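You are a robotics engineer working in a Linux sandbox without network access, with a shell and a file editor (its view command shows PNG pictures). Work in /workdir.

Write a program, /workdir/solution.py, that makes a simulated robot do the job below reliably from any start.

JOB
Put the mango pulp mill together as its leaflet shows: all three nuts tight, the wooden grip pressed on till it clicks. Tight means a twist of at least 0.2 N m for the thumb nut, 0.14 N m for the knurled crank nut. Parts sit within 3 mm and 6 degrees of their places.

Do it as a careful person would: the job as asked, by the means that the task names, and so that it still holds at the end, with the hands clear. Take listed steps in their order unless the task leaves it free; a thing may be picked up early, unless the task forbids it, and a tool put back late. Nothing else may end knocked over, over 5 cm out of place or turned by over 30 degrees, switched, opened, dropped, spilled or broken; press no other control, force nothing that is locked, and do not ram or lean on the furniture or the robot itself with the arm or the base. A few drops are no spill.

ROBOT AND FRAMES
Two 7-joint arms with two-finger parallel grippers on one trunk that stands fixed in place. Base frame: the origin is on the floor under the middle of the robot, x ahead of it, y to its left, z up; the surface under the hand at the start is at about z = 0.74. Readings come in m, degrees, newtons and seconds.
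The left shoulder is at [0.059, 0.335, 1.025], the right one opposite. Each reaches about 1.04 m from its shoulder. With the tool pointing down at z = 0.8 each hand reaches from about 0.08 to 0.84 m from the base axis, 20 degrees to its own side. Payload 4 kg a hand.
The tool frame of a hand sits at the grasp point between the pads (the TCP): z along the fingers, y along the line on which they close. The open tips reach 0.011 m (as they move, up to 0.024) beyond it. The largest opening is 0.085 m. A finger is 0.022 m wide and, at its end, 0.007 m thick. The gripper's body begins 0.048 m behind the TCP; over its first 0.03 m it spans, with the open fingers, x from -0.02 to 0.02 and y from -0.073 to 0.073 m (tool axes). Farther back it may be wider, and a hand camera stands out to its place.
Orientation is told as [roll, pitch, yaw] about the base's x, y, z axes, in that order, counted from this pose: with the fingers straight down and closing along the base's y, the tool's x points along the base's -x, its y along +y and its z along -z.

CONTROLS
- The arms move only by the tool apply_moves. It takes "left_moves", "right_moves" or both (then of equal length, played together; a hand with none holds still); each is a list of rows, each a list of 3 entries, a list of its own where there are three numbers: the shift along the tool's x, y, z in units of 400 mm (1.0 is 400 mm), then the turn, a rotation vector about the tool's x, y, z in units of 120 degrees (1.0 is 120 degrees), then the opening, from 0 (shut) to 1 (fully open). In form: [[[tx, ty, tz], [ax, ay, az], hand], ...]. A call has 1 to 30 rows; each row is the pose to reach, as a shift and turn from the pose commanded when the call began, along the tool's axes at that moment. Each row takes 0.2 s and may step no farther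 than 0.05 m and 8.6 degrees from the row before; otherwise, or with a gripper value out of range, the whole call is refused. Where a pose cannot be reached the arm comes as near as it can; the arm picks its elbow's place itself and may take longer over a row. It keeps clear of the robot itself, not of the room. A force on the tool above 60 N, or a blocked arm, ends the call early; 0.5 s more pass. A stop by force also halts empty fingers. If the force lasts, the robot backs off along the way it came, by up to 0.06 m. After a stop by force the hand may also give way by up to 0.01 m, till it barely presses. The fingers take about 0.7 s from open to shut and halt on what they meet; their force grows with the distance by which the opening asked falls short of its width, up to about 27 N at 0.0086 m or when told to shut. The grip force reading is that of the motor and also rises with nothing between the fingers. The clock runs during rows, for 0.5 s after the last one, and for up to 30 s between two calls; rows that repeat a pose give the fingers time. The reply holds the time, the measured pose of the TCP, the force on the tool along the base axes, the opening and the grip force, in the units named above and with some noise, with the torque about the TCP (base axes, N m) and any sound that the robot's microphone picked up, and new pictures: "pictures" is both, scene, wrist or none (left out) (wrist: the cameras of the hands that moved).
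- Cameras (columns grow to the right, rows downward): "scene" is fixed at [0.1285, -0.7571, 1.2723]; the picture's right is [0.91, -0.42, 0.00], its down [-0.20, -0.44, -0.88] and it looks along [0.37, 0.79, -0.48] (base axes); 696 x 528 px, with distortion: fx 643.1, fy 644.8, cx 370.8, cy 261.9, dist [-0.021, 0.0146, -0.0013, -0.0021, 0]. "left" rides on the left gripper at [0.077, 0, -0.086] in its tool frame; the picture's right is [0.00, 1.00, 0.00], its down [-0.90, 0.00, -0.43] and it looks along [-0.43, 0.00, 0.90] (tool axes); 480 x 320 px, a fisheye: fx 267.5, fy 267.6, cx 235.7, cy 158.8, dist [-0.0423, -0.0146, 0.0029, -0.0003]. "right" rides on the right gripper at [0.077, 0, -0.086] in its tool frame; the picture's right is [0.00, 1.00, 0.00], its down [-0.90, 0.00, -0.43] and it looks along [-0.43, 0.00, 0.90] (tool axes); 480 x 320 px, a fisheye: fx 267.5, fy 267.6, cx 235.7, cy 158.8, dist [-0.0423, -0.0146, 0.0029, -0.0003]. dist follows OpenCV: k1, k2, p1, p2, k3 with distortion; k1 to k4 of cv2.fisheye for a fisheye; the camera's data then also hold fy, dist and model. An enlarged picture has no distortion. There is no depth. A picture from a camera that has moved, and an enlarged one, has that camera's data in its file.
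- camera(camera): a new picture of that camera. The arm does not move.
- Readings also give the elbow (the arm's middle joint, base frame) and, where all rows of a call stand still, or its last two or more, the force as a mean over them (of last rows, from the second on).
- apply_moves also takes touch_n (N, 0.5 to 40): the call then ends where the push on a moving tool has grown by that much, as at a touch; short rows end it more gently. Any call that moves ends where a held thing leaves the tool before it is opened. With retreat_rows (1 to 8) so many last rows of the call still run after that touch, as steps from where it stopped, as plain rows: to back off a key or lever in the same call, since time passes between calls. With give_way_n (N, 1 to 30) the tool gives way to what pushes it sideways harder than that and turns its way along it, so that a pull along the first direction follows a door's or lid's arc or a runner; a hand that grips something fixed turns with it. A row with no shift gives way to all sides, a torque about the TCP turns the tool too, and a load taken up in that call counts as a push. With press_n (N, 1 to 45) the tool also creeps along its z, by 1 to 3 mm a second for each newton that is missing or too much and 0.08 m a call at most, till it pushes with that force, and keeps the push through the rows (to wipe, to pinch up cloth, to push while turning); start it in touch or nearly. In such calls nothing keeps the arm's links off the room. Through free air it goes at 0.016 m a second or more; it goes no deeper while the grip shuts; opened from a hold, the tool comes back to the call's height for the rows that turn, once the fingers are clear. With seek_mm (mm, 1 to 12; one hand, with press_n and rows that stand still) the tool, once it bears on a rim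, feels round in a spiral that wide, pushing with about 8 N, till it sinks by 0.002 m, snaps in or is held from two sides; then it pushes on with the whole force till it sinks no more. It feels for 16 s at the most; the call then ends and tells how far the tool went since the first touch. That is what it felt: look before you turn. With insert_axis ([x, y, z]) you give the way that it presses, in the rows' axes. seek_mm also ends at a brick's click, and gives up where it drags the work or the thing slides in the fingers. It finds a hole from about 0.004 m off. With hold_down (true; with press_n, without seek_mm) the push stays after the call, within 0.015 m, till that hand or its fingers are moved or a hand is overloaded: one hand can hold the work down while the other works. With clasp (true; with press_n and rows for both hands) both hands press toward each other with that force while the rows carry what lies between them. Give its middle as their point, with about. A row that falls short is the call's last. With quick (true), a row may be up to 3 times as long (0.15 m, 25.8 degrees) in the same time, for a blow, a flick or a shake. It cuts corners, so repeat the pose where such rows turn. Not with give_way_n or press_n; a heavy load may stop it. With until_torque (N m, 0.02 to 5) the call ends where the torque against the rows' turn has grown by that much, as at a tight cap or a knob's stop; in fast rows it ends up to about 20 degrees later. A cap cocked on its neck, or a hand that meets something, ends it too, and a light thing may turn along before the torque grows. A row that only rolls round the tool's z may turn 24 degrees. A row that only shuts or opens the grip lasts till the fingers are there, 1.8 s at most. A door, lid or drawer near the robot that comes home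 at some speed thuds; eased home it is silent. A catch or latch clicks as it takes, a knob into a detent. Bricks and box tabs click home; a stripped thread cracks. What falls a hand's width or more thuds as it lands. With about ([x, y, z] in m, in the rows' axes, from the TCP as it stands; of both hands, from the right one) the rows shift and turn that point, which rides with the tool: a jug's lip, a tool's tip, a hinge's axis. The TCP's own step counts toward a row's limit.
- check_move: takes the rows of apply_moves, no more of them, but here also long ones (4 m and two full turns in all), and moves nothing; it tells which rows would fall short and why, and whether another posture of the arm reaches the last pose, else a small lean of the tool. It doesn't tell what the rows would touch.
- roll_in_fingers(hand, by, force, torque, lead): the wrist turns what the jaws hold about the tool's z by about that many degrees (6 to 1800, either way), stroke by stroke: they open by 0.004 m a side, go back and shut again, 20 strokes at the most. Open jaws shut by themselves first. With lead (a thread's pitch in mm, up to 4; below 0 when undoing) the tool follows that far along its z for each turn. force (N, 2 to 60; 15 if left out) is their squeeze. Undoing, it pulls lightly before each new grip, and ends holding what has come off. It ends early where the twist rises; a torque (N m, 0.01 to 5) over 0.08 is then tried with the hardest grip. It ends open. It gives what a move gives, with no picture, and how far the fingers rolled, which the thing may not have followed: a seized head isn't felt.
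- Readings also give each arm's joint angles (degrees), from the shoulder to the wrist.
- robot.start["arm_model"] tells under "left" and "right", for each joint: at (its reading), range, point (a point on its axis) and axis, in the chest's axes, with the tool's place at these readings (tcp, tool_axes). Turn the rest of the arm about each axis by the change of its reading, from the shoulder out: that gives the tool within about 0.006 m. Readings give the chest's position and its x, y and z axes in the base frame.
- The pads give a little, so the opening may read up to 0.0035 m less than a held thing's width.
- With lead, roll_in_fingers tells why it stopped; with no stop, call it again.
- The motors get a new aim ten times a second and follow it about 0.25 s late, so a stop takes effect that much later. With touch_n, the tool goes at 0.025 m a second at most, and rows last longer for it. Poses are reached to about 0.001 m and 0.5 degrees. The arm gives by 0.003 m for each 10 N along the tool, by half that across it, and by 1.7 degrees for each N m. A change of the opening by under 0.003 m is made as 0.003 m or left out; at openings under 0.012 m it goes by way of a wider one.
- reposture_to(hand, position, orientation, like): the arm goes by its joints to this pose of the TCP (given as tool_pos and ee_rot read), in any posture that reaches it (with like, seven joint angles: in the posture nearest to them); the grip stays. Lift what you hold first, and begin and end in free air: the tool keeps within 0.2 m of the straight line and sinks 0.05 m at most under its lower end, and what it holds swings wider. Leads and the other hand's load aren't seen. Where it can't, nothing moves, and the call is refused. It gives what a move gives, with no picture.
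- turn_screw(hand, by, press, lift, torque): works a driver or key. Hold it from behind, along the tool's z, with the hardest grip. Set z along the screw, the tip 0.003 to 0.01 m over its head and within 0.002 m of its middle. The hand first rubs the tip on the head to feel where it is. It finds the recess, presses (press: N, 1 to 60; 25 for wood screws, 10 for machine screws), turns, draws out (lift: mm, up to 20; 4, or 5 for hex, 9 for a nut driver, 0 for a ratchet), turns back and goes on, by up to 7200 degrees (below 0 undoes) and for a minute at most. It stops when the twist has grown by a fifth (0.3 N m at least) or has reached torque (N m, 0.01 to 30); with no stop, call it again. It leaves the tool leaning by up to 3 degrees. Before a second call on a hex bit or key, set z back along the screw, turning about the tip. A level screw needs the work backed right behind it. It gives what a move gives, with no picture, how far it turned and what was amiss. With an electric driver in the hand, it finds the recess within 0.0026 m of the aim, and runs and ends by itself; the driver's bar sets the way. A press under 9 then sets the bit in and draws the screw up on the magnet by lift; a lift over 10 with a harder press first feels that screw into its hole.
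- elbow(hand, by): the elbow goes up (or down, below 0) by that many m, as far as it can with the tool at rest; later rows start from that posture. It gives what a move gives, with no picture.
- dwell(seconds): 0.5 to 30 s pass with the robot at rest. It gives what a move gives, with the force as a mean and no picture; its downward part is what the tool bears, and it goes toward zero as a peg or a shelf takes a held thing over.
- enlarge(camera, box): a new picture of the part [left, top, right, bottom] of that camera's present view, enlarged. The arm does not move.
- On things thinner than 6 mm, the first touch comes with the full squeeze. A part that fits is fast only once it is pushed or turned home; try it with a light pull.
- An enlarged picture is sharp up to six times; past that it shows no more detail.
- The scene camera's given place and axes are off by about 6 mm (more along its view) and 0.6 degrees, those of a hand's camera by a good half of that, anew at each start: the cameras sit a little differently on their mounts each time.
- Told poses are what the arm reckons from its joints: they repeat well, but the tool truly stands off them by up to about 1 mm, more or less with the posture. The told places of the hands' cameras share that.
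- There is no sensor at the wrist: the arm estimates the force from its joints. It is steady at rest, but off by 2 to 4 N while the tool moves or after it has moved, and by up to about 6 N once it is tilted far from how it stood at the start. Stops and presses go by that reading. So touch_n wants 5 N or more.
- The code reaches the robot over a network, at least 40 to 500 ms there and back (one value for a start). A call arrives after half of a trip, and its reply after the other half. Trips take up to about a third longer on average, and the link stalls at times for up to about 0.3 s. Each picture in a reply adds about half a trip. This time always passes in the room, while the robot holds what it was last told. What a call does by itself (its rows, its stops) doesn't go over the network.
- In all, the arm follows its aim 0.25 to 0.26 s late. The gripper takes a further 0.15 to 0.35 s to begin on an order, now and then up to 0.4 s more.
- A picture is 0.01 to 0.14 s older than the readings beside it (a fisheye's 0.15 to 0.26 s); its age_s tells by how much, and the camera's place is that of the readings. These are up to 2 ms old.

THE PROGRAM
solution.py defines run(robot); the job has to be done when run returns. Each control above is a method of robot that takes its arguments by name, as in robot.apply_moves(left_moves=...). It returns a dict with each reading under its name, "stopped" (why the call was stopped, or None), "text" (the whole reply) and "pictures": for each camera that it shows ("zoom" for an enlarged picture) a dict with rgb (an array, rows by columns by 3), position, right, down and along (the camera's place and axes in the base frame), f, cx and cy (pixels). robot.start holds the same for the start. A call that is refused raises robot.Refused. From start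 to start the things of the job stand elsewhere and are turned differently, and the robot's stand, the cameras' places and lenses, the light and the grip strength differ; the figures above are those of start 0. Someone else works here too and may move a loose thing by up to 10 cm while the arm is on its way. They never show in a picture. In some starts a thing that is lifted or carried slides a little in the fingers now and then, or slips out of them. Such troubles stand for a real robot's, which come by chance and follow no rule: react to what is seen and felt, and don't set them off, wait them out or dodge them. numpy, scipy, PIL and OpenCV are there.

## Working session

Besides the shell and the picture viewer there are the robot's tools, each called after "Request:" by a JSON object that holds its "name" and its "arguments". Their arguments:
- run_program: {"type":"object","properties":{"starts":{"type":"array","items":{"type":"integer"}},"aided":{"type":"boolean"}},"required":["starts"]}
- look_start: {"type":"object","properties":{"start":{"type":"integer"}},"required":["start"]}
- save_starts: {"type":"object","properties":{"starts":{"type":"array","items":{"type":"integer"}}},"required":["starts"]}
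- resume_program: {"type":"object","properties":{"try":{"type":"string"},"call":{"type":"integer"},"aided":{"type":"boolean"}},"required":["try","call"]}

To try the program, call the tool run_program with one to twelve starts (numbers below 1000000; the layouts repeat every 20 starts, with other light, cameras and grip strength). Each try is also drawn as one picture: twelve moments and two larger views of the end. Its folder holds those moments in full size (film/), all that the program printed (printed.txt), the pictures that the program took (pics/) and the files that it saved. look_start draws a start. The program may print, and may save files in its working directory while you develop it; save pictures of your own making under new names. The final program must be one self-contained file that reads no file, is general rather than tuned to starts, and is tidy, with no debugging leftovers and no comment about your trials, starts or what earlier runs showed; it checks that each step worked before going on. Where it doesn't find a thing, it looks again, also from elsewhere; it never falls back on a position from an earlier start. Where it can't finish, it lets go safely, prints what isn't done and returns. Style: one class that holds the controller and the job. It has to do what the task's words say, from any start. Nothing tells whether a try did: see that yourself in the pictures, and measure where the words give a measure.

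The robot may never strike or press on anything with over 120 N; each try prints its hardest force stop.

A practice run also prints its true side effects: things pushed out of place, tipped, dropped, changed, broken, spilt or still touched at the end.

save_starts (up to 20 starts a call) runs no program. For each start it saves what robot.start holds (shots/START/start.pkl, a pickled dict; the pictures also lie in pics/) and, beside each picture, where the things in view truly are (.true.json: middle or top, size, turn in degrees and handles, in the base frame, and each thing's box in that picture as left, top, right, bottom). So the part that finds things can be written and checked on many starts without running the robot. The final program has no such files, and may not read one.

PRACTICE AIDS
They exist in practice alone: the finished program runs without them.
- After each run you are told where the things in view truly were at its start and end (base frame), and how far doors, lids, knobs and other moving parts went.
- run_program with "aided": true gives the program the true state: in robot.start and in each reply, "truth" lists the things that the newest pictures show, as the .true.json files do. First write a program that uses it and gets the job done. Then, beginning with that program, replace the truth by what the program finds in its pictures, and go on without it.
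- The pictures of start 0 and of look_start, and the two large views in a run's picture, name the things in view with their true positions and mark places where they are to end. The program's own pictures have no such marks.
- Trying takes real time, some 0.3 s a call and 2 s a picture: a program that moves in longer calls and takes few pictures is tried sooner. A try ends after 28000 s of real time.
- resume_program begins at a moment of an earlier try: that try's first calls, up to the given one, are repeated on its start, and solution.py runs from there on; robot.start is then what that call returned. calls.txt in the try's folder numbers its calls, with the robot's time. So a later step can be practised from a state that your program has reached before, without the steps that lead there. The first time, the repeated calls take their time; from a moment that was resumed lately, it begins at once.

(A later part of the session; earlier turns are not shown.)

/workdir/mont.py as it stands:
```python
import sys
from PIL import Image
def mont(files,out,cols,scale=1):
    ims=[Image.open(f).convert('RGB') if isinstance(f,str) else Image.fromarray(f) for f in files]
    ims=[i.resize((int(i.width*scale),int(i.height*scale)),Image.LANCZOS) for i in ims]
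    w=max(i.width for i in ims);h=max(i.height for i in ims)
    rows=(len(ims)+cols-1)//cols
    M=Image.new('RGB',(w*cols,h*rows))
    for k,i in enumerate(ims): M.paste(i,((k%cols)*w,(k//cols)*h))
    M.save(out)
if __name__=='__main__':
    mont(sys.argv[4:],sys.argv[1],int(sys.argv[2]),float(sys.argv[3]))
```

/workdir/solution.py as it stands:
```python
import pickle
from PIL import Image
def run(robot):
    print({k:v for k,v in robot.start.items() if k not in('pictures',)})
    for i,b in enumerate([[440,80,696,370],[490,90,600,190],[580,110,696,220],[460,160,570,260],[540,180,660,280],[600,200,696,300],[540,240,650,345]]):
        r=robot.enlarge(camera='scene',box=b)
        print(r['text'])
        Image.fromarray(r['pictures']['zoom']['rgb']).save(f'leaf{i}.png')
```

View /workdir/v/a.png

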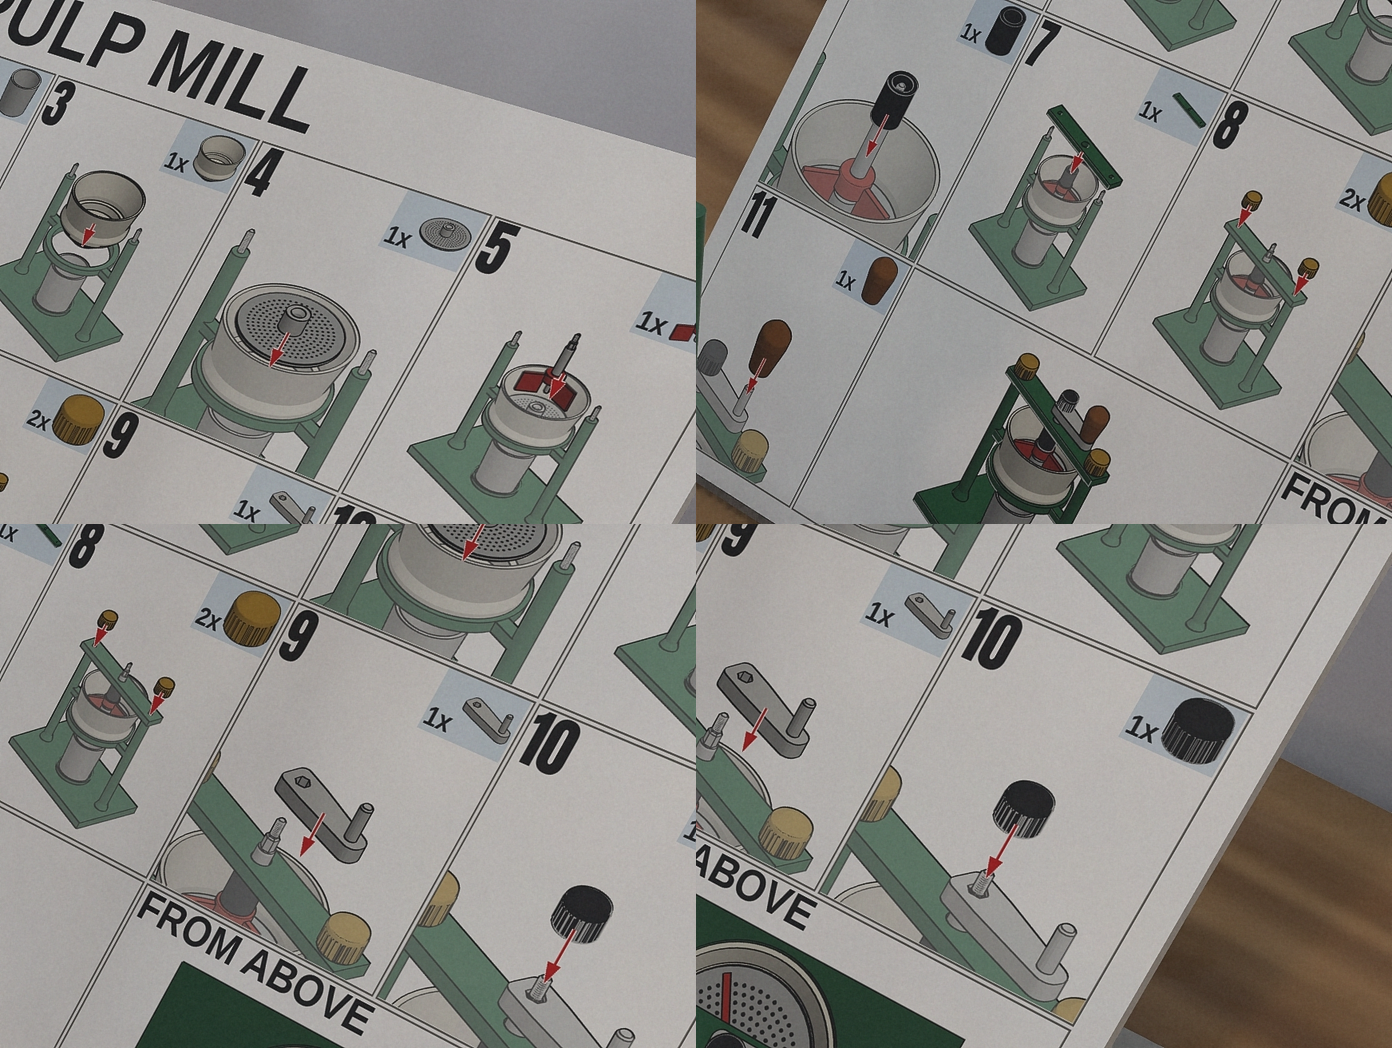

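View /workdir/v/b.png

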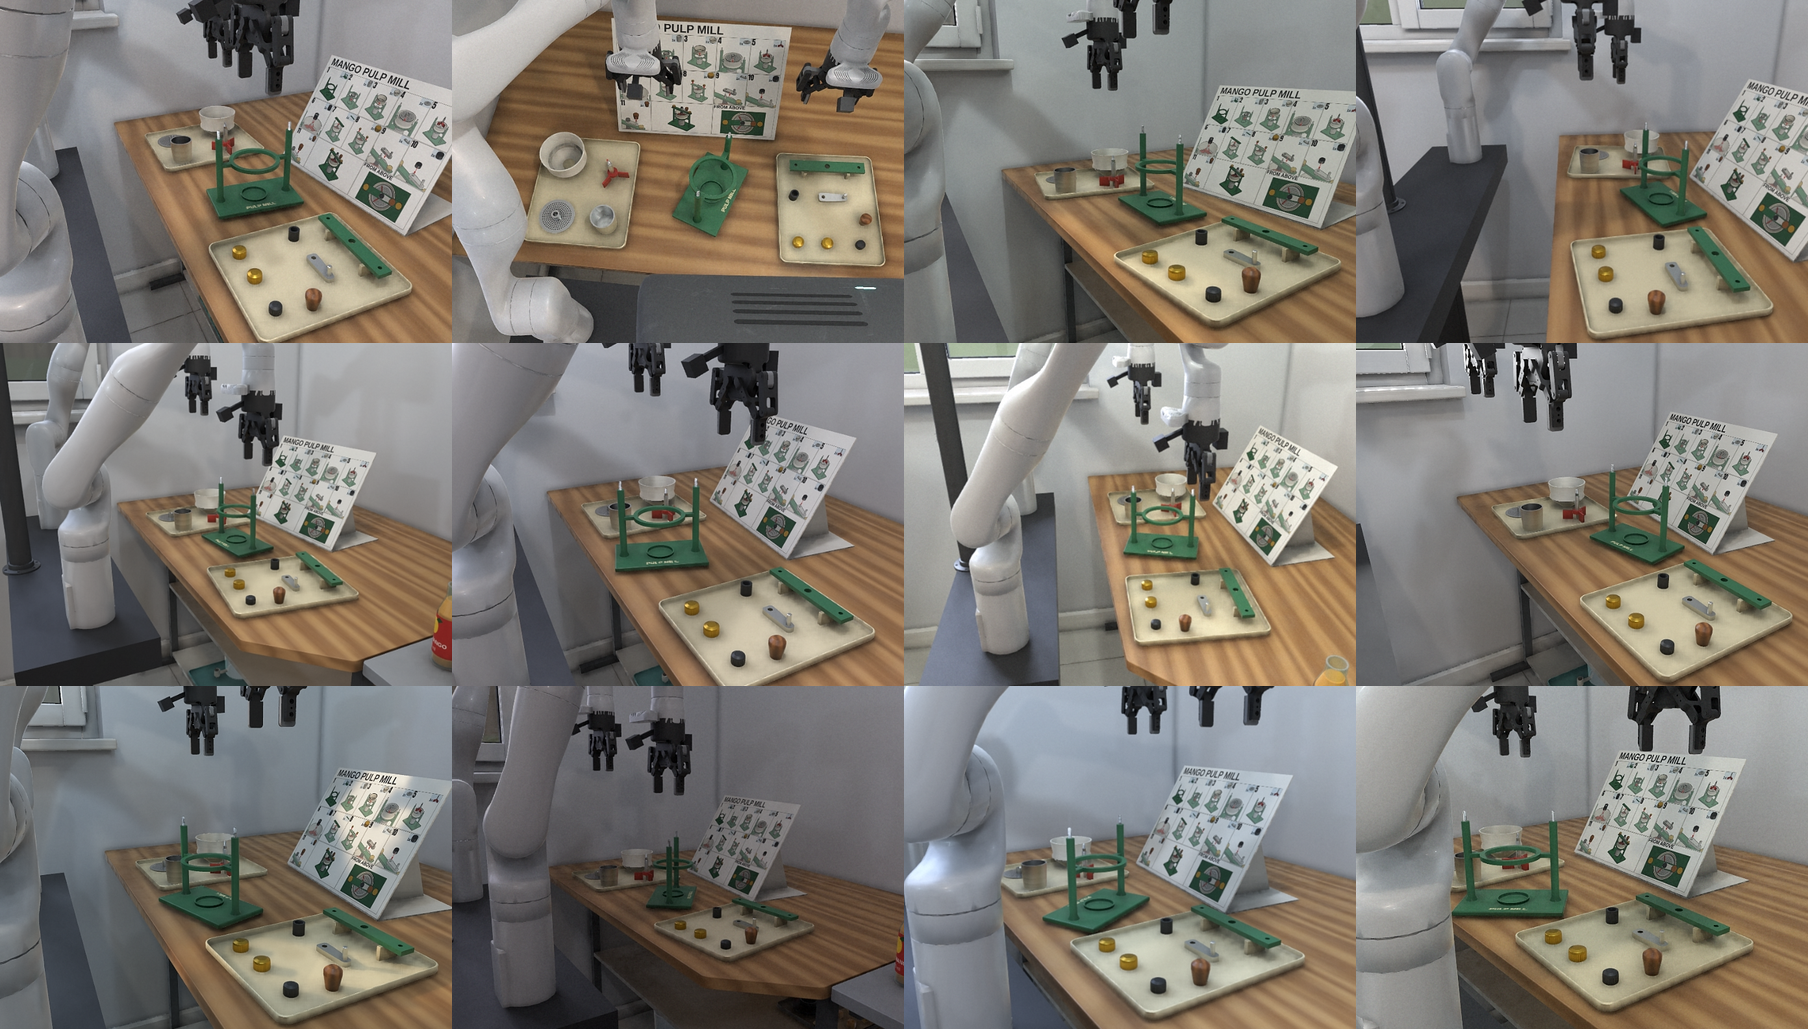

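View /workdir/runs/002_start0/leaf6.png

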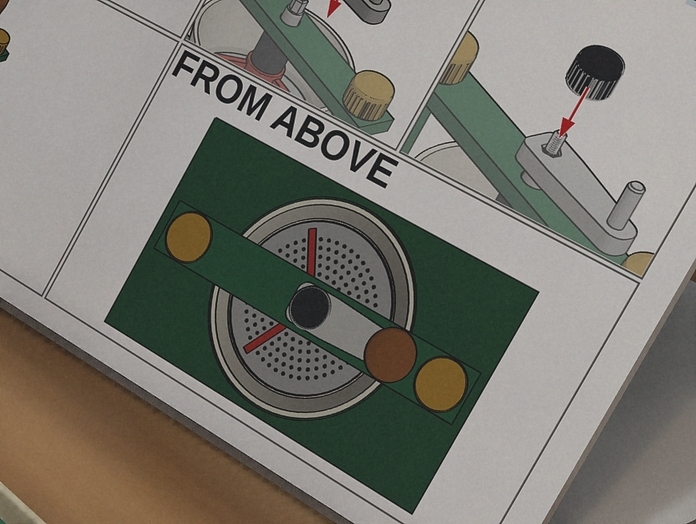

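```bash
cd /workdir; head -c 900 shots/0/pics/000_scene.true.json; echo; python - <<'E'
import pickle,json
for s in range(20):
    d=pickle.load(open(f'shots/{s}/start.pkl','rb'))
    if s==0: print(d.keys(), d['pictures']['left'].keys())
    T={}
    for c in ('scene','left','right'):
        j=json.load(open(f'shots/{s}/pics/000_{c}.true.json'))
        j=j['things'] if 'things' in j else list(j.values())[0]
        for t in j:
            T[(t['name'],tuple(t['centre']))]=t
    print(s,d['left_tool_pos'],d['right_tool_pos'],d['left_ee_rot'],d['right_ee_rot'],d['chest position'],d['pictures']['scene']['position'])
    for k,t in T.items(): print('   ',t['name'],t['centre'],t['size'],t['yaw']) if s in(1,2) or t['name'] in('pulp mill stand','mill bowl tray','mill crank tray','pulp mill leaflet') else 0
E
```

```text
{"time_s": 0.0, "things": [{"name": "pulp mill stand", "centre": [0.506, -0.012, 0.832], "size": [0.2, 0.12, 0.184], "yaw": -7.0, "tilt": 0, "foot_top_z": [0.74, 0.924], "box": [318, 187, 468, 337]}, {"name": "pulp cup", "centre": [0.417, 0.249, 0.773], "size": [0.058, 0.058, 0.058], "yaw": -90.0, "tilt": 0, "foot_top_z": [0.744, 0.802], "box": [262, 209, 295, 252]}, {"name": "mill hopper", "centre": [0.572, 0.374, 0.779], "size": [0.11, 0.11, 0.07], "yaw": -90.0, "tilt": 0, "foot_top_z": [0.744, 0.814], "handles": [[0.572, 0.321, 0.807]], "box": [306, 163, 362, 209]}, {"name": "sieve disc", "centre": [0.427, 0.374, 0.752], "size": [0.088, 0.088, 0.017], "yaw": -90.0, "tilt": 0, "foot_top_z": [0.744, 0.761], "handles": [[0.427, 0.374, 0.755]], "box": [243, 207, 279, 228]}, {"name": "mill paddle", "centre": [0.547, 0.241, 0.787], "size": [0.062, 0.071, 0.086], "yaw": -90.0, "tilt": 0, "fo
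dict_keys(['stopped', 'text', 'clock', 'left_tool_pos', 'left_ee_rot', 'left_contact_force', 'left_moment', 'left_opening', 'left_grip_force', 'left_joint angles', 'left_elbow', 'right_tool_pos', 'right_ee_rot', 'right_contact_force', 'right_moment', 'right_opening', 'right_grip_force', 'right_joint angles', 'right_elbow', 'chest position', 'chest axes', 'pictures', 'arm_model']) dict_keys(['position', 'right', 'down', 'along', 'f', 'cx', 'cy', 'fy', 'dist', 'model', 'age_s', 'rgb'])
0 [0.5097, 0.1873, 1.0238] [0.4065, -0.2152, 1.0925] [0.0, 0.0, 0.0] [-0.1, -0.1, 0.0] [0.0, -0.0002, 1.025] [ 0.1285 -0.7571  1.2723]
    pulp mill stand [0.506, -0.012, 0.832] [0.2, 0.12, 0.184] -7.0
    mill bowl tray [0.502, 0.319, 0.747] [0.25, 0.29, 0.014] -90.0
    mill crank tray [0.482, -0.265, 0.754] [0.25, 0.29, 0.028] -92.0
    pulp mill leaflet [0.791, -0.051, 0.873] [0.42, 0.193, 0.265] -83.0
1 [0.5049, 0.2, 1.0368] [0.5148, -0.1733, 1.0341] [0.0, 0.0, 0.0] [0.0, 0.0, 0.0] [-0.0001, 0.0001, 1.0248] [-0.037   0.0526  1.7916]
    pulp mill stand [0.408, 0.047, 0.832] [0.2, 0.12, 0.184] -21.0
    pulp cup [0.302, 0.297, 0.773] [0.058, 0.058, 0.058] -89.0
    mill hopper [0.456, 0.423, 0.779] [0.11, 0.11, 0.07] -89.0
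    sieve disc [0.311, 0.422, 0.752] [0.088, 0.088, 0.017] -89.0
    mill paddle [0.433, 0.291, 0.787] [0.062, 0.071, 0.086] -89.0
    shaft sleeve [0.418, -0.16, 0.755] [0.022, 0.022, 0.023] -87.0
    mill bridge [0.497, -0.241, 0.772] [0.19, 0.028, 0.008] -87.0
    mill crank [0.422, -0.259, 0.759] [0.069, 0.024, 0.03] -87.0
    thumb nut [0.298, -0.17, 0.753] [0.027, 0.027, 0.018] -87.0
    thumb nut [0.301, -0.24, 0.753] [0.027, 0.027, 0.018] -87.0
    knurled crank nut [0.305, -0.32, 0.752] [0.022, 0.022, 0.017] -87.0
    crank grip [0.366, -0.332, 0.761] [0.027, 0.027, 0.034] -87.0
    pulp mill leaflet [0.668, 0.103, 0.873] [0.42, 0.193, 0.265] -88.0
    mill crank tray [0.397, -0.246, 0.754] [0.25, 0.29, 0.028] -87.0
    mill bowl tray [0.387, 0.368, 0.747] [0.25, 0.29, 0.014] -89.0
2 [0.5154, 0.172, 1.0163] [0.3987, -0.2295, 1.112] [0.0, 0.0, 0.0] [0.0, -0.1, 0.0] [0.0001, 0.0, 1.0247] [ 0.0903 -0.7799  1.0669]
    pulp mill stand [0.575, 0.016, 0.832] [0.2, 0.12, 0.184] 89.0
    pulp cup [0.435, 0.254, 0.773] [0.058, 0.058, 0.058] -99.0
    mill hopper [0.608, 0.353, 0.779] [0.11, 0.11, 0.07] -99.0
    sieve disc [0.465, 0.376, 0.752] [0.088, 0.088, 0.017] -99.0
    mill paddle [0.562, 0.226, 0.787] [0.062, 0.071, 0.086] -99.0
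    shaft sleeve [0.536, -0.194, 0.755] [0.022, 0.022, 0.023] -84.0
    mill bridge [0.62, -0.271, 0.772] [0.19, 0.028, 0.008] -84.0
    mill crank [0.546, -0.293, 0.759] [0.069, 0.024, 0.03] -84.0
    thumb nut [0.417, -0.211, 0.753] [0.027, 0.027, 0.018] -84.0
    thumb nut [0.425, -0.281, 0.753] [0.027, 0.027, 0.018] -84.0
    knurled crank nut [0.433, -0.361, 0.752] [0.022, 0.022, 0.017] -84.0
    crank grip [0.494, -0.369, 0.761] [0.027, 0.027, 0.034] -84.0
    mill bowl tray [0.53, 0.31, 0.747] [0.25, 0.29, 0.014] -99.0
    mill crank tray [0.52, -0.281, 0.754] [0.25, 0.29, 0.028] -84.0
    pulp mill leaflet [0.847, -0.037, 0.873] [0.42, 0.193, 0.265] -82.0
3 [0.5171, 0.1657, 1.0131] [0.416, -0.1946, 1.0823] [0.0, 0.1, 0.1] [0.0, 0.0, 0.1] [0.0, 0.0001, 1.0248] [ 0.3979 -0.8749  1.1726]
    pulp mill stand [0.598, -0.035, 0.832] [0.2, 0.12, 0.184] 110.0
    mill bowl tray [0.532, 0.254, 0.747] [0.25, 0.29, 0.014] -97.0
    mill crank tray [0.537, -0.309, 0.754] [0.25, 0.29, 0.028] -84.0
    pulp mill leaflet [0.847, -0.066, 0.873] [0.42, 0.193, 0.265] -79.0
4 [0.456, 0.0618, 1.1107] [0.4552, -0.2961, 1.0329] [0.0, 0.0, 0.0] [0.1, 0.0, 0.0] [-0.0001, -0.0, 1.0247] [-0.0489 -1.2136  1.2226]
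    pulp mill stand [0.509, -0.082, 0.832] [0.2, 0.12, 0.184] -82.0
    mill crank tray [0.48, -0.366, 0.754] [0.25, 0.29, 0.028] -98.0
    mill bowl tray [0.495, 0.18, 0.747] [0.25, 0.29, 0.014] -87.0
    pulp mill leaflet [0.79, -0.035, 0.873] [0.42, 0.193, 0.265] -84.0
5 [0.4548, 0.0675, 1.0969] [0.4635, -0.2838, 1.0606] [0.0, 0.0, 0.0] [0.0, -0.1, 0.0] [-0.0001, 0.0, 1.0248] [ 0.0739 -0.8464  1.1808]
    pulp mill stand [0.43, -0.043, 0.832] [0.2, 0.12, 0.184] -19.0
    mill crank tray [0.484, -0.347, 0.754] [0.25, 0.29, 0.028] -91.0
    mill bowl tray [0.495, 0.225, 0.747] [0.25, 0.29, 0.014] -91.0
    pulp mill leaflet [0.792, 0.012, 0.873] [0.42, 0.193, 0.265] -96.0
6 [0.4312, 0.1586, 1.0756] [0.4754, -0.2633, 1.0239] [0.0, 0.0, 0.0] [0.0, 0.0, 0.1] [-0.0001, 0.0, 1.0249] [ 0.2016 -1.1427  1.3866]
    pulp mill stand [0.459, -0.007, 0.832] [0.2, 0.12, 0.184] -19.0
    mill crank tray [0.47, -0.286, 0.754] [0.25, 0.29, 0.028] -93.0
    mill bowl tray [0.496, 0.276, 0.747] [0.25, 0.29, 0.014] -89.0
7 [0.4352, 0.1488, 1.0972] [0.4156, -0.1977, 1.081] [0.0, 0.0, 0.0] [0.0, -0.1, 0.0] [-0.0, 0.0001, 1.0247] [ 0.1451 -0.7804  1.1671]
    pulp mill stand [0.716, -0.039, 0.832] [0.2, 0.12, 0.184] -78.0
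    mill crank tray [0.618, -0.314, 0.754] [0.25, 0.29, 0.028] -90.0
    mill bowl tray [0.635, 0.247, 0.747] [0.25, 0.29, 0.014] -93.0
8 [0.4792, 0.2553, 1.0554] [0.4246, -0.1767, 1.1097] [0.0, 0.0, -0.1] [0.0, 0.0, 0.0] [-0.0001, 0.0001, 1.0249] [ 0.1185 -0.7434  1.0867]
    pulp mill stand [0.42, 0.068, 0.832] [0.2, 0.12, 0.184] 108.0
    mill bowl tray [0.495, 0.337, 0.747] [0.25, 0.29, 0.014] -88.0
    mill crank tray [0.498, -0.209, 0.754] [0.25, 0.29, 0.028] -87.0
    pulp mill leaflet [0.809, 0.064, 0.873] [0.42, 0.193, 0.265] -96.0
9 [0.4223, 0.1814, 1.1045] [0.425, -0.1763, 1.061] [-0.1, 0.0, 0.0] [0.0, 0.0, -0.1] [-0.0001, -0.0001, 1.0248] [-0.111  -1.0782  1.1199]
    pulp mill stand [0.55, 0.01, 0.832] [0.2, 0.12, 0.184] 52.0
    mill crank tray [0.54, -0.278, 0.754] [0.25, 0.29, 0.028] -83.0
    mill bowl tray [0.54, 0.302, 0.747] [0.25, 0.29, 0.014] -91.0
10 [0.5397, 0.0606, 1.0961] [0.446, -0.3104, 1.102] [-0.1, 0.0, -0.1] [0.1, -0.1, -0.1] [-0.0001, -0.0002, 1.0248] [-0.0188 -0.8172  1.0702]
    pulp mill stand [0.37, -0.042, 0.832] [0.2, 0.12, 0.184] -153.0
    pulp mill leaflet [0.69, 0.007, 0.873] [0.42, 0.193, 0.265] -97.0
    mill crank tray [0.394, -0.287, 0.754] [0.25, 0.29, 0.028] -91.0
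    mill bowl tray [0.396, 0.246, 0.747] [0.25, 0.29, 0.014] -88.0
11 [0.5018, 0.2083, 1.0149] [0.4614, -0.2872, 1.0455] [0.0, 0.0, 0.0] [0.0, 0.0, 0.0] [0.0001, 0.0, 1.0248] [-0.0583 -0.7506  1.0759]
    pulp mill stand [0.364, 0.004, 0.832] [0.2, 0.12, 0.184] -42.0
    mill bowl tray [0.448, 0.267, 0.747] [0.25, 0.29, 0.014] -89.0
    mill crank tray [0.42, -0.261, 0.754] [0.25, 0.29, 0.028] -95.0
    pulp mill leaflet [0.756, 0.012, 0.873] [0.42, 0.193, 0.265] -96.0
12 [0.532, 0.1095, 1.0038] [0.4647, -0.2826, 1.0789] [0.0, 0.0, 0.0] [0.0, -0.1, 0.0] [-0.0001, 0.0001, 1.0248] [ 0.3967 -0.8504  1.1785]
    pulp mill stand [0.454, -0.016, 0.832] [0.2, 0.12, 0.184] 165.0
    pulp mill leaflet [0.75, -0.005, 0.873] [0.42, 0.193, 0.265] -77.0
    mill bowl tray [0.433, 0.288, 0.747] [0.25, 0.29, 0.014] -96.0
    mill crank tray [0.412, -0.27, 0.754] [0.25, 0.29, 0.028] -89.0
13 [0.4558, 0.0608, 1.1121] [0.4345, -0.3937, 1.1003] [-0.1, 0.0, 0.0] [0.0, 0.0, 0.1] [0.0001, -0.0001, 1.0247] [ 0.0417 -0.8316  1.2263]
    pulp mill stand [0.428, -0.081, 0.832] [0.2, 0.12, 0.184] -169.0
    mill crank tray [0.374, -0.318, 0.754] [0.25, 0.29, 0.028] -87.0
    pulp mill leaflet [0.694, -0.004, 0.873] [0.42, 0.193, 0.265] -87.0
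    mill bowl tray [0.386, 0.154, 0.747] [0.25, 0.29, 0.014] -91.0
14 [0.4479, 0.1052, 1.1082] [0.405, -0.2178, 1.1056] [0.0, -0.1, 0.1] [0.0, 0.0, 0.0] [-0.0002, 0.0, 1.025] [ 0.2117 -0.8201  1.2726]
    pulp mill stand [0.421, -0.023, 0.832] [0.2, 0.12, 0.184] 163.0
    mill crank tray [0.463, -0.303, 0.754] [0.25, 0.29, 0.028] -89.0
    mill bowl tray [0.486, 0.225, 0.747] [0.25, 0.29, 0.014] -92.0
15 [0.4562, 0.0626, 1.1115] [0.4732, -0.2677, 1.0735] [0.0, 0.0, 0.1] [0.0, -0.1, 0.0] [0.0, -0.0, 1.0248] [ 0.1668 -0.1265  1.8089]
    pulp mill stand [0.463, -0.056, 0.832] [0.2, 0.12, 0.184] -166.0
    mill crank tray [0.434, -0.288, 0.754] [0.25, 0.29, 0.028] -90.0
    mill bowl tray [0.445, 0.242, 0.747] [0.25, 0.29, 0.014] -92.0
    pulp mill leaflet [0.757, -0.052, 0.873] [0.42, 0.193, 0.265] -104.0
16 [0.4369, 0.1426, 1.0927] [0.5079, -0.3671, 1.0253] [0.0, -0.1, -0.1] [0.0, 0.0, 0.0] [0.0, 0.0001, 1.0247] [ 0.0367 -0.8364  1.1287]
    pulp mill stand [0.474, -0.04, 0.832] [0.2, 0.12, 0.184] 37.0
    mill crank tray [0.487, -0.317, 0.754] [0.25, 0.29, 0.028] -96.0
    mill bowl tray [0.489, 0.247, 0.747] [0.25, 0.29, 0.014] -89.0
    pulp mill leaflet [0.78, -0.118, 0.873] [0.42, 0.193, 0.265] -93.0
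17 [0.4533, 0.0733, 1.0284] [0.5057, -0.3711, 1.0027] [-0.1, 0.0, 0.0] [-0.1, -0.1, 0.0] [0.0, 0.0, 1.0247] [ 0.0217 -0.8234  1.2475]
    pulp mill stand [0.506, -0.039, 0.832] [0.2, 0.12, 0.184] 4.0
    mill crank tray [0.485, -0.33, 0.754] [0.25, 0.29, 0.028] -99.0
    mill bowl tray [0.487, 0.25, 0.747] [0.25, 0.29, 0.014] -94.0
    pulp mill leaflet [0.762, -0.058, 0.873] [0.42, 0.193, 0.265] -91.0
18 [0.4285, 0.168, 1.1029] [0.4937, -0.228, 1.0576] [0.0, 0.0, 0.0] [0.0, -0.1, 0.0] [0.0003, -0.0002, 1.0248] [-0.217  -1.0345  1.2445]
    pulp mill stand [0.383, 0.025, 0.832] [0.2, 0.12, 0.184] -95.0
    mill crank tray [0.433, -0.237, 0.754] [0.25, 0.29, 0.028] -95.0
    mill bowl tray [0.447, 0.279, 0.747] [0.25, 0.29, 0.014] -91.0
    pulp mill leaflet [0.719, 0.0, 0.873] [0.42, 0.193, 0.265] -90.0
19 [0.5129, 0.1794, 1.0105] [0.4946, -0.2252, 1.0629] [-0.1, -0.1, 0.0] [0.0, 0.0, 0.0] [-0.0001, -0.0, 1.0248] [ 0.1786 -0.1668  1.7788]
    pulp mill stand [0.35, 0.024, 0.832] [0.2, 0.12, 0.184] 169.0
    mill bowl tray [0.391, 0.276, 0.747] [0.25, 0.29, 0.014] -85.0
    pulp mill leaflet [0.705, -0.006, 0.873] [0.42, 0.193, 0.265] -94.0
    mill crank tray [0.38, -0.215, 0.754] [0.25, 0.29, 0.028] -98.0
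```

```bash
mkdir -p /workdir/dev && cd /workdir && cat > dev/lib0.py <<'E'
import numpy as np, cv2, pickle, json
from scipy.spatial.transform import Rotation as Rot
R0=np.diag([-1.,1.,-1.])
def rmat(roll=0,pitch=0,yaw=0): return Rot.from_euler('xyz',[roll,pitch,yaw],degrees=True).as_matrix()@R0
class B:
    def __init__(s,robot):
        s.r=robot; s.last=robot.start; s.open={h:min(1,robot.start[h+'_opening']/.085) for h in('left','right')}; s.n=0; s.log=[]
    def pose(s,h):
        return np.array(s.last[h+'_tool_pos']),rmat(*s.last[h+'_ee_rot'])
    def call(s,name,**k):
        r=getattr(s.r,name)(**k)
        if 'left_tool_pos' in r: s.last=r
        return r
    def go(s,h,p=None,R=None,op=None,step=.04,astep=8,**k):
        p0,Ra=s.pose(h)
        p=p0 if p is None else np.array(p,float); R=Ra if R is None else R
        if op is not None: s.open[h]=op/.085
        rv=Rot.from_matrix(Ra.T@R).as_rotvec()
        n=int(max(1,np.ceil(np.linalg.norm(p-p0)/step),np.ceil(np.degrees(np.linalg.norm(rv))/astep)))
        k.setdefault('pictures','none')
        if n>30:
            s.go(h,(p+p0)/2,Ra@Rot.from_rotvec(rv/2).as_matrix(),op,step,astep,**k); return s.go(h,p,R,op,step,astep,**k)
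        rows=[[list(Ra.T@(p-p0)*i/n/.4),list(np.degrees(rv)*i/n/120),s.open[h]] for i in range(1,n+1)]
        return s.call('apply_moves',**{h+'_moves':rows},**k)
    def st(s,h,tag=''):
        r=s.last
        print(tag,h,r['clock'],r[h+'_tool_pos'],r[h+'_ee_rot'],'F',r[h+'_contact_force'],'M',r[h+'_moment'],'op',r[h+'_opening'],r[h+'_grip_force'],'J',r[h+'_joint angles'],r['stopped'])
    def cam(s,h,name):
        r=s.call('camera',camera=h); p=r['pictures'][h]; s.save(name,p,h,r); return p
    def zoom(s,h,name,box):
        r=s.call('enlarge',camera=h,box=[int(round(b)) for b in box]); p=r['pictures']['zoom']; s.save(name,p,h,r); return p
    def save(s,name,p,h,r):
        d=dict(p); d['hand']=h; d['truth']=r.get('truth')
        if h!='scene': d['tool']=s.pose(h)
        pickle.dump(d,open(name+'.pkl','wb')); cv2.imwrite(name+'.png',p['rgb'][:,:,::-1])
    def campose(s,h):
        p,R=s.pose(h); a=np.radians(25.5)
        return p+R@[.077,0,-.086], R@np.array([[0,1,0],[-np.cos(a),0,-np.sin(a)],[-np.sin(a),0,np.cos(a)]]).T
    def zoomat(s,h,name,X,size):
        c=s.r.start['pictures'].get(h)
        o,C=s.campose(h); v=C.T@(np.array(X)-o); th=np.arctan2(np.hypot(*v[:2]),v[2]); k=c['dist']
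        rd=th*(1+k[0]*th**2+k[1]*th**4+k[2]*th**6+k[3]*th**8); u=np.array([c['cx'],c['cy']])+c['f']*rd*v[:2]/np.hypot(*v[:2])
        w=max(40,size/2/np.linalg.norm(v)*c['f']*1.5)
        return s.zoom(h,name,[max(0,u[0]-w),max(0,u[1]-w/1.5),min(480,u[0]+w),min(320,u[1]+w/1.5)])
    def lookat(s,h,X,dist,elev,yaw):
        """camera axis through X, elev degrees under the horizontal, looking along yaw"""
        R=rmat(0,-(64.5-elev),yaw); a=np.radians(25.5)
        al=R@[-np.sin(a),0,np.cos(a)]
        return np.array(X)-dist*al-R@[.077,0,-.086],R
E
cat > dev/e1.py <<'E'
def run(robot):
    b=B(robot); T={t['name']:np.array(t['centre']) for t in robot.start['truth']}
    b.go('right',[.35,-.35,1.1])
    for nm,key,size in[('cup','pulp cup',.09),('sieve','sieve disc',.1),('hopper','mill hopper',.13),('paddle','mill paddle',.1)]:
        X=T[key]
        b.go('left',*b.lookat('left',X,.24,88,0)); b.st('left',nm); b.zoomat('left',nm+'_top',X,size)
        b.go('left',*b.lookat('left',X,.26,45,0)); b.st('left',nm); b.zoomat('left',nm+'_45',X,size)
    X=T['mill paddle']
    b.go('left',*b.lookat('left',X,.3,30,20)); b.st('left'); b.zoomat('left','paddle_30',X+[0,0,.02],.05);b.zoomat('left','paddle_30b',X-[0,0,.025],.05)
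    b.zoomat('left','hopper_30',T['mill hopper'],.12)
    b.go('left',[.35,.35,1.1],rmat())
    for nm,key,size in[('sleeve','shaft sleeve',.04),('bridge','mill bridge',.14),('crank','mill crank',.06),('nut','thumb nut',.04),('knurl','knurled crank nut',.04),('grip','crank grip',.05)]:
        X=T[key]
        b.go('right',*b.lookat('right',X,.19,88,0)); b.st('right',nm); b.zoomat('right',nm+'_top',X,size)
        b.go('right',*b.lookat('right',X,.22,45,0)); b.st('right',nm); b.zoomat('right',nm+'_45',X,size)
    b.go('right',[.45,-.2,1.1],rmat())
    X=T['pulp mill stand']
    b.go('right',*b.lookat('right',X,.3,88,0)); b.st('right'); b.zoomat('right','stand_top',X,.24); b.cam('right','stand_full')
    b.go('right',[.45,-.25,1.05],rmat())
    b.go('right',*b.lookat('right',X,.3,30,30)); b.st('right'); b.zoomat('right','stand_30',X,.22)
E
cat dev/lib0.py dev/e1.py > solution.py
```

```text
(no output)
```

Request:
{"name": "run_program", "arguments": {"starts": [0], "aided": true}}

```text
start 0: the program ran to its end; ended at 63 s after 53 calls; force stops 0; side effects: none; picture: runs/003_start0/film.png
truly, at the start (base frame, m): pulp mill stand middle [0.506, -0.012, 0.832], turned -7.0 degrees; pulp cup middle [0.417, 0.249, 0.773], turned -90.0 degrees; mill hopper middle [0.572, 0.374, 0.779], turned -90.0 degrees; sieve disc middle [0.427, 0.374, 0.752], turned -90.0 degrees; mill paddle middle [0.547, 0.241, 0.787], turned -90.0 degrees; shaft sleeve middle [0.51, -0.181, 0.755], turned -92.0 degrees; mill bridge middle [0.582, -0.269, 0.772], turned -92.0 degrees; mill crank middle [0.507, -0.28, 0.759], turned -92.0 degrees; thumb nut middle [0.39, -0.182, 0.753], turned -92.0 degrees; thumb nut middle [0.388, -0.252, 0.753], turned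 -92.0 degrees; knurled crank nut middle [0.385, -0.332, 0.752], turned -92.0 degrees; crank grip middle [0.444, -0.349, 0.761], turned -92.0 degrees; mill bowl tray middle [0.502, 0.319, 0.747], turned -90.0 degrees; mill crank tray middle [0.482, -0.265, 0.754], turned -92.0 degrees; pulp mill leaflet middle [0.791, -0.051, 0.873], turned -83.0 degrees
truly, at the end (base frame, m): pulp mill stand middle [0.506, -0.012, 0.832], turned -7.0 degrees; pulp cup middle [0.417, 0.249, 0.773], turned -90.0 degrees; mill hopper middle [0.572, 0.374, 0.779], turned -90.0 degrees; sieve disc middle [0.427, 0.374, 0.752], turned -90.0 degrees; mill paddle middle [0.547, 0.241, 0.787], turned -90.0 degrees; shaft sleeve middle [0.51, -0.181, 0.755], turned -92.0 degrees; mill bridge middle [0.582, -0.269, 0.772], turned -92.0 degrees; mill crank middle [0.507, -0.28, 0.759], turned -92.0 degrees; thumb nut middle [0.39, -0.182, 0.753], turned -92.0 degrees; thumb nut middle [0.388, -0.252, 0.753], turned -92.0 degrees; knurled crank nut middle [0.385, -0.332, 0.752], turned -92.0 degrees; crank grip middle [0.444, -0.349, 0.761], turned -92.0 degrees; mill crank tray middle [0.482, -0.265, 0.754], turned -92.0 degrees; mill bowl tray middle [0.502, 0.319, 0.747], turned -90.0 degrees; pulp mill leaflet middle [0.791, -0.051, 0.873], turned -83.0 degrees
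5] [0.1, -34.5, 19.6] F [-0.9, 0.2, 1.7] M [0.09, 0.02, 0.04] op 0.0851 0.1 J [22.8, 16.9, -29.5, 133.0, 70.0, 43.7, 51.9] None
sleeve right 28.8 [0.5394, -0.181, 0.8347] [-0.1, 23.5, -0.2] F [-0.9, -1.8, 2.2] M [0.06, -0.35, -0.1] op 0.0851 0.1 J [-7.1, 66.1, -54.8, 62.0, 35.7, 92.0, 140.2] None
sleeve right 30.9 [0.4559, -0.1813, 0.8557] [0.1, -19.8, 0.2] F [-2.3, 0.1, -1.1] M [-0.05, -0.27, 0.04] op 0.0851 0.0 J [-6.2, 29.9, -44.3, 124.5, 67.3, 33.0, 90.9] None
bridge right 33.5 [0.6114, -0.2693, 0.8522] [0.2, 23.8, -0.2] F [-0.8, 0.7, 0.3] M [-0.35, -0.26, 0.11] op 0.0851 0.0 J [-8.7, 70.9, -53.5, 40.6, 40.2, 105.0, 155.9] None
bridge right 35.6 [0.5281, -0.2694, 0.8724] [0.0, -19.8, -0.1] F [-1.8, -0.9, 1.0] M [0.0, -0.15, -0.04] op 0.0851 0.0 J [-27.1, 35.0, -52.3, 115.9, 62.5, 36.6, 114.3] None
crank right 37.9 [0.5365, -0.2797, 0.8394] [0.0, 23.8, 0.2] F [-0.2, -1.2, -0.6] M [0.0, -0.07, -0.1] op 0.0851 0.0 J [-17.2, 63.3, -52.9, 66.9, 36.0, 91.6, 148.6] None
crank right 40.1 [0.4529, -0.2794, 0.859] [0.0, -19.5, 0.1] F [-2.7, -0.3, 0.2] M [0.11, -0.23, 0.16] op 0.0851 0.0 J [-27.0, 27.1, -48.0, 129.8, 67.7, 26.7, 104.9] None
nut right 42.2 [0.4172, -0.2522, 0.8328] [-0.1, 23.5, 0.0] F [-1.1, -2.3, -0.1] M [0.17, -0.26, -0.12] op 0.0851 0.0 J [-22.1, 54.5, -55.4, 95.2, 32.8, 75.4, 136.6] None
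nut right 44.5 [0.3384, -0.2522, 0.8519] [0.1, -17.6, -0.1] F [0.7, -0.6, 1.3] M [0.05, 0.23, -0.05] op 0.0851 0.2 J [-16.7, 16.9, -46.9, 145.3, 72.8, 21.2, 83.9] None
knurl right 46.9 [0.4141, -0.3315, 0.8326] [0.4, 23.9, 0.2] F [-0.3, -0.5, -0.8] M [-0.1, -0.16, -0.01] op 0.0851 0.1 J [-33.5, 55.8, -58.8, 96.8, 37.5, 78.5, 142.3] None
knurl right 49.0 [0.3405, -0.3321, 0.8503] [-0.7, -14.9, 0.0] F [-1.9, 0.1, -0.1] M [-0.08, -0.25, 0.03] op 0.0851 0.1 J [-51.4, 23.6, -65.3, 144.7, 70.7, 25.8, 105.5] None
grip right 51.0 [0.4738, -0.3481, 0.8409] [0.6, 23.7, 0.3] F [-1.4, 0.0, -0.1] M [-0.18, -0.27, -0.09] op 0.0851 0.0 J [-31.9, 60.6, -60.4, 83.4, 40.4, 87.4, 146.6] None
grip right 53.2 [0.389, -0.3496, 0.8611] [-0.3, -20.0, 0.0] F [-1.7, 0.4, 1.1] M [-0.2, -0.01, 0.0] op 0.0851 0.0 J [-54.1, 24.9, -63.0, 140.9, 77.2, 23.9, 105.7] None
 right 58.3 [0.5242, -0.0286, 1.0294] [0.0, 21.5, 0.0] F [-0.7, 0.1, -0.1] M [-0.15, -0.19, 0.03] op 0.0851 0.1 J [20.2, 56.8, -36.1, 27.2, 16.0, 117.2, 139.4] None
 right 63.2 [0.3794, -0.0854, 0.9543] [-0.2, -34.5, 29.6] F [-1.6, 0.7, 1.1] M [-0.2, 0.1, 0.06] op 0.0851 0.1 J [12.0, 4.7, -33.0, 134.7, 55.4, 13.3, 114.0] None
```

```bash
cd /workdir; R=runs/003_start0; python mont.py v/a.png 3 1 $R/{cup_45,sieve_top,sieve_45,hopper_top,hopper_45,hopper_30,paddle_top,paddle_45,paddle_30,paddle_30b,stand_top,stand_30}.png;  python mont.py v/b.png 3 1 $R/{sleeve,bridge,crank,nut,knurl,grip}_{top,45}.png; python -c "
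from PIL import Image; print(Image.open('$R/cup_45.png').size)"
```

```text
(480, 480)
```

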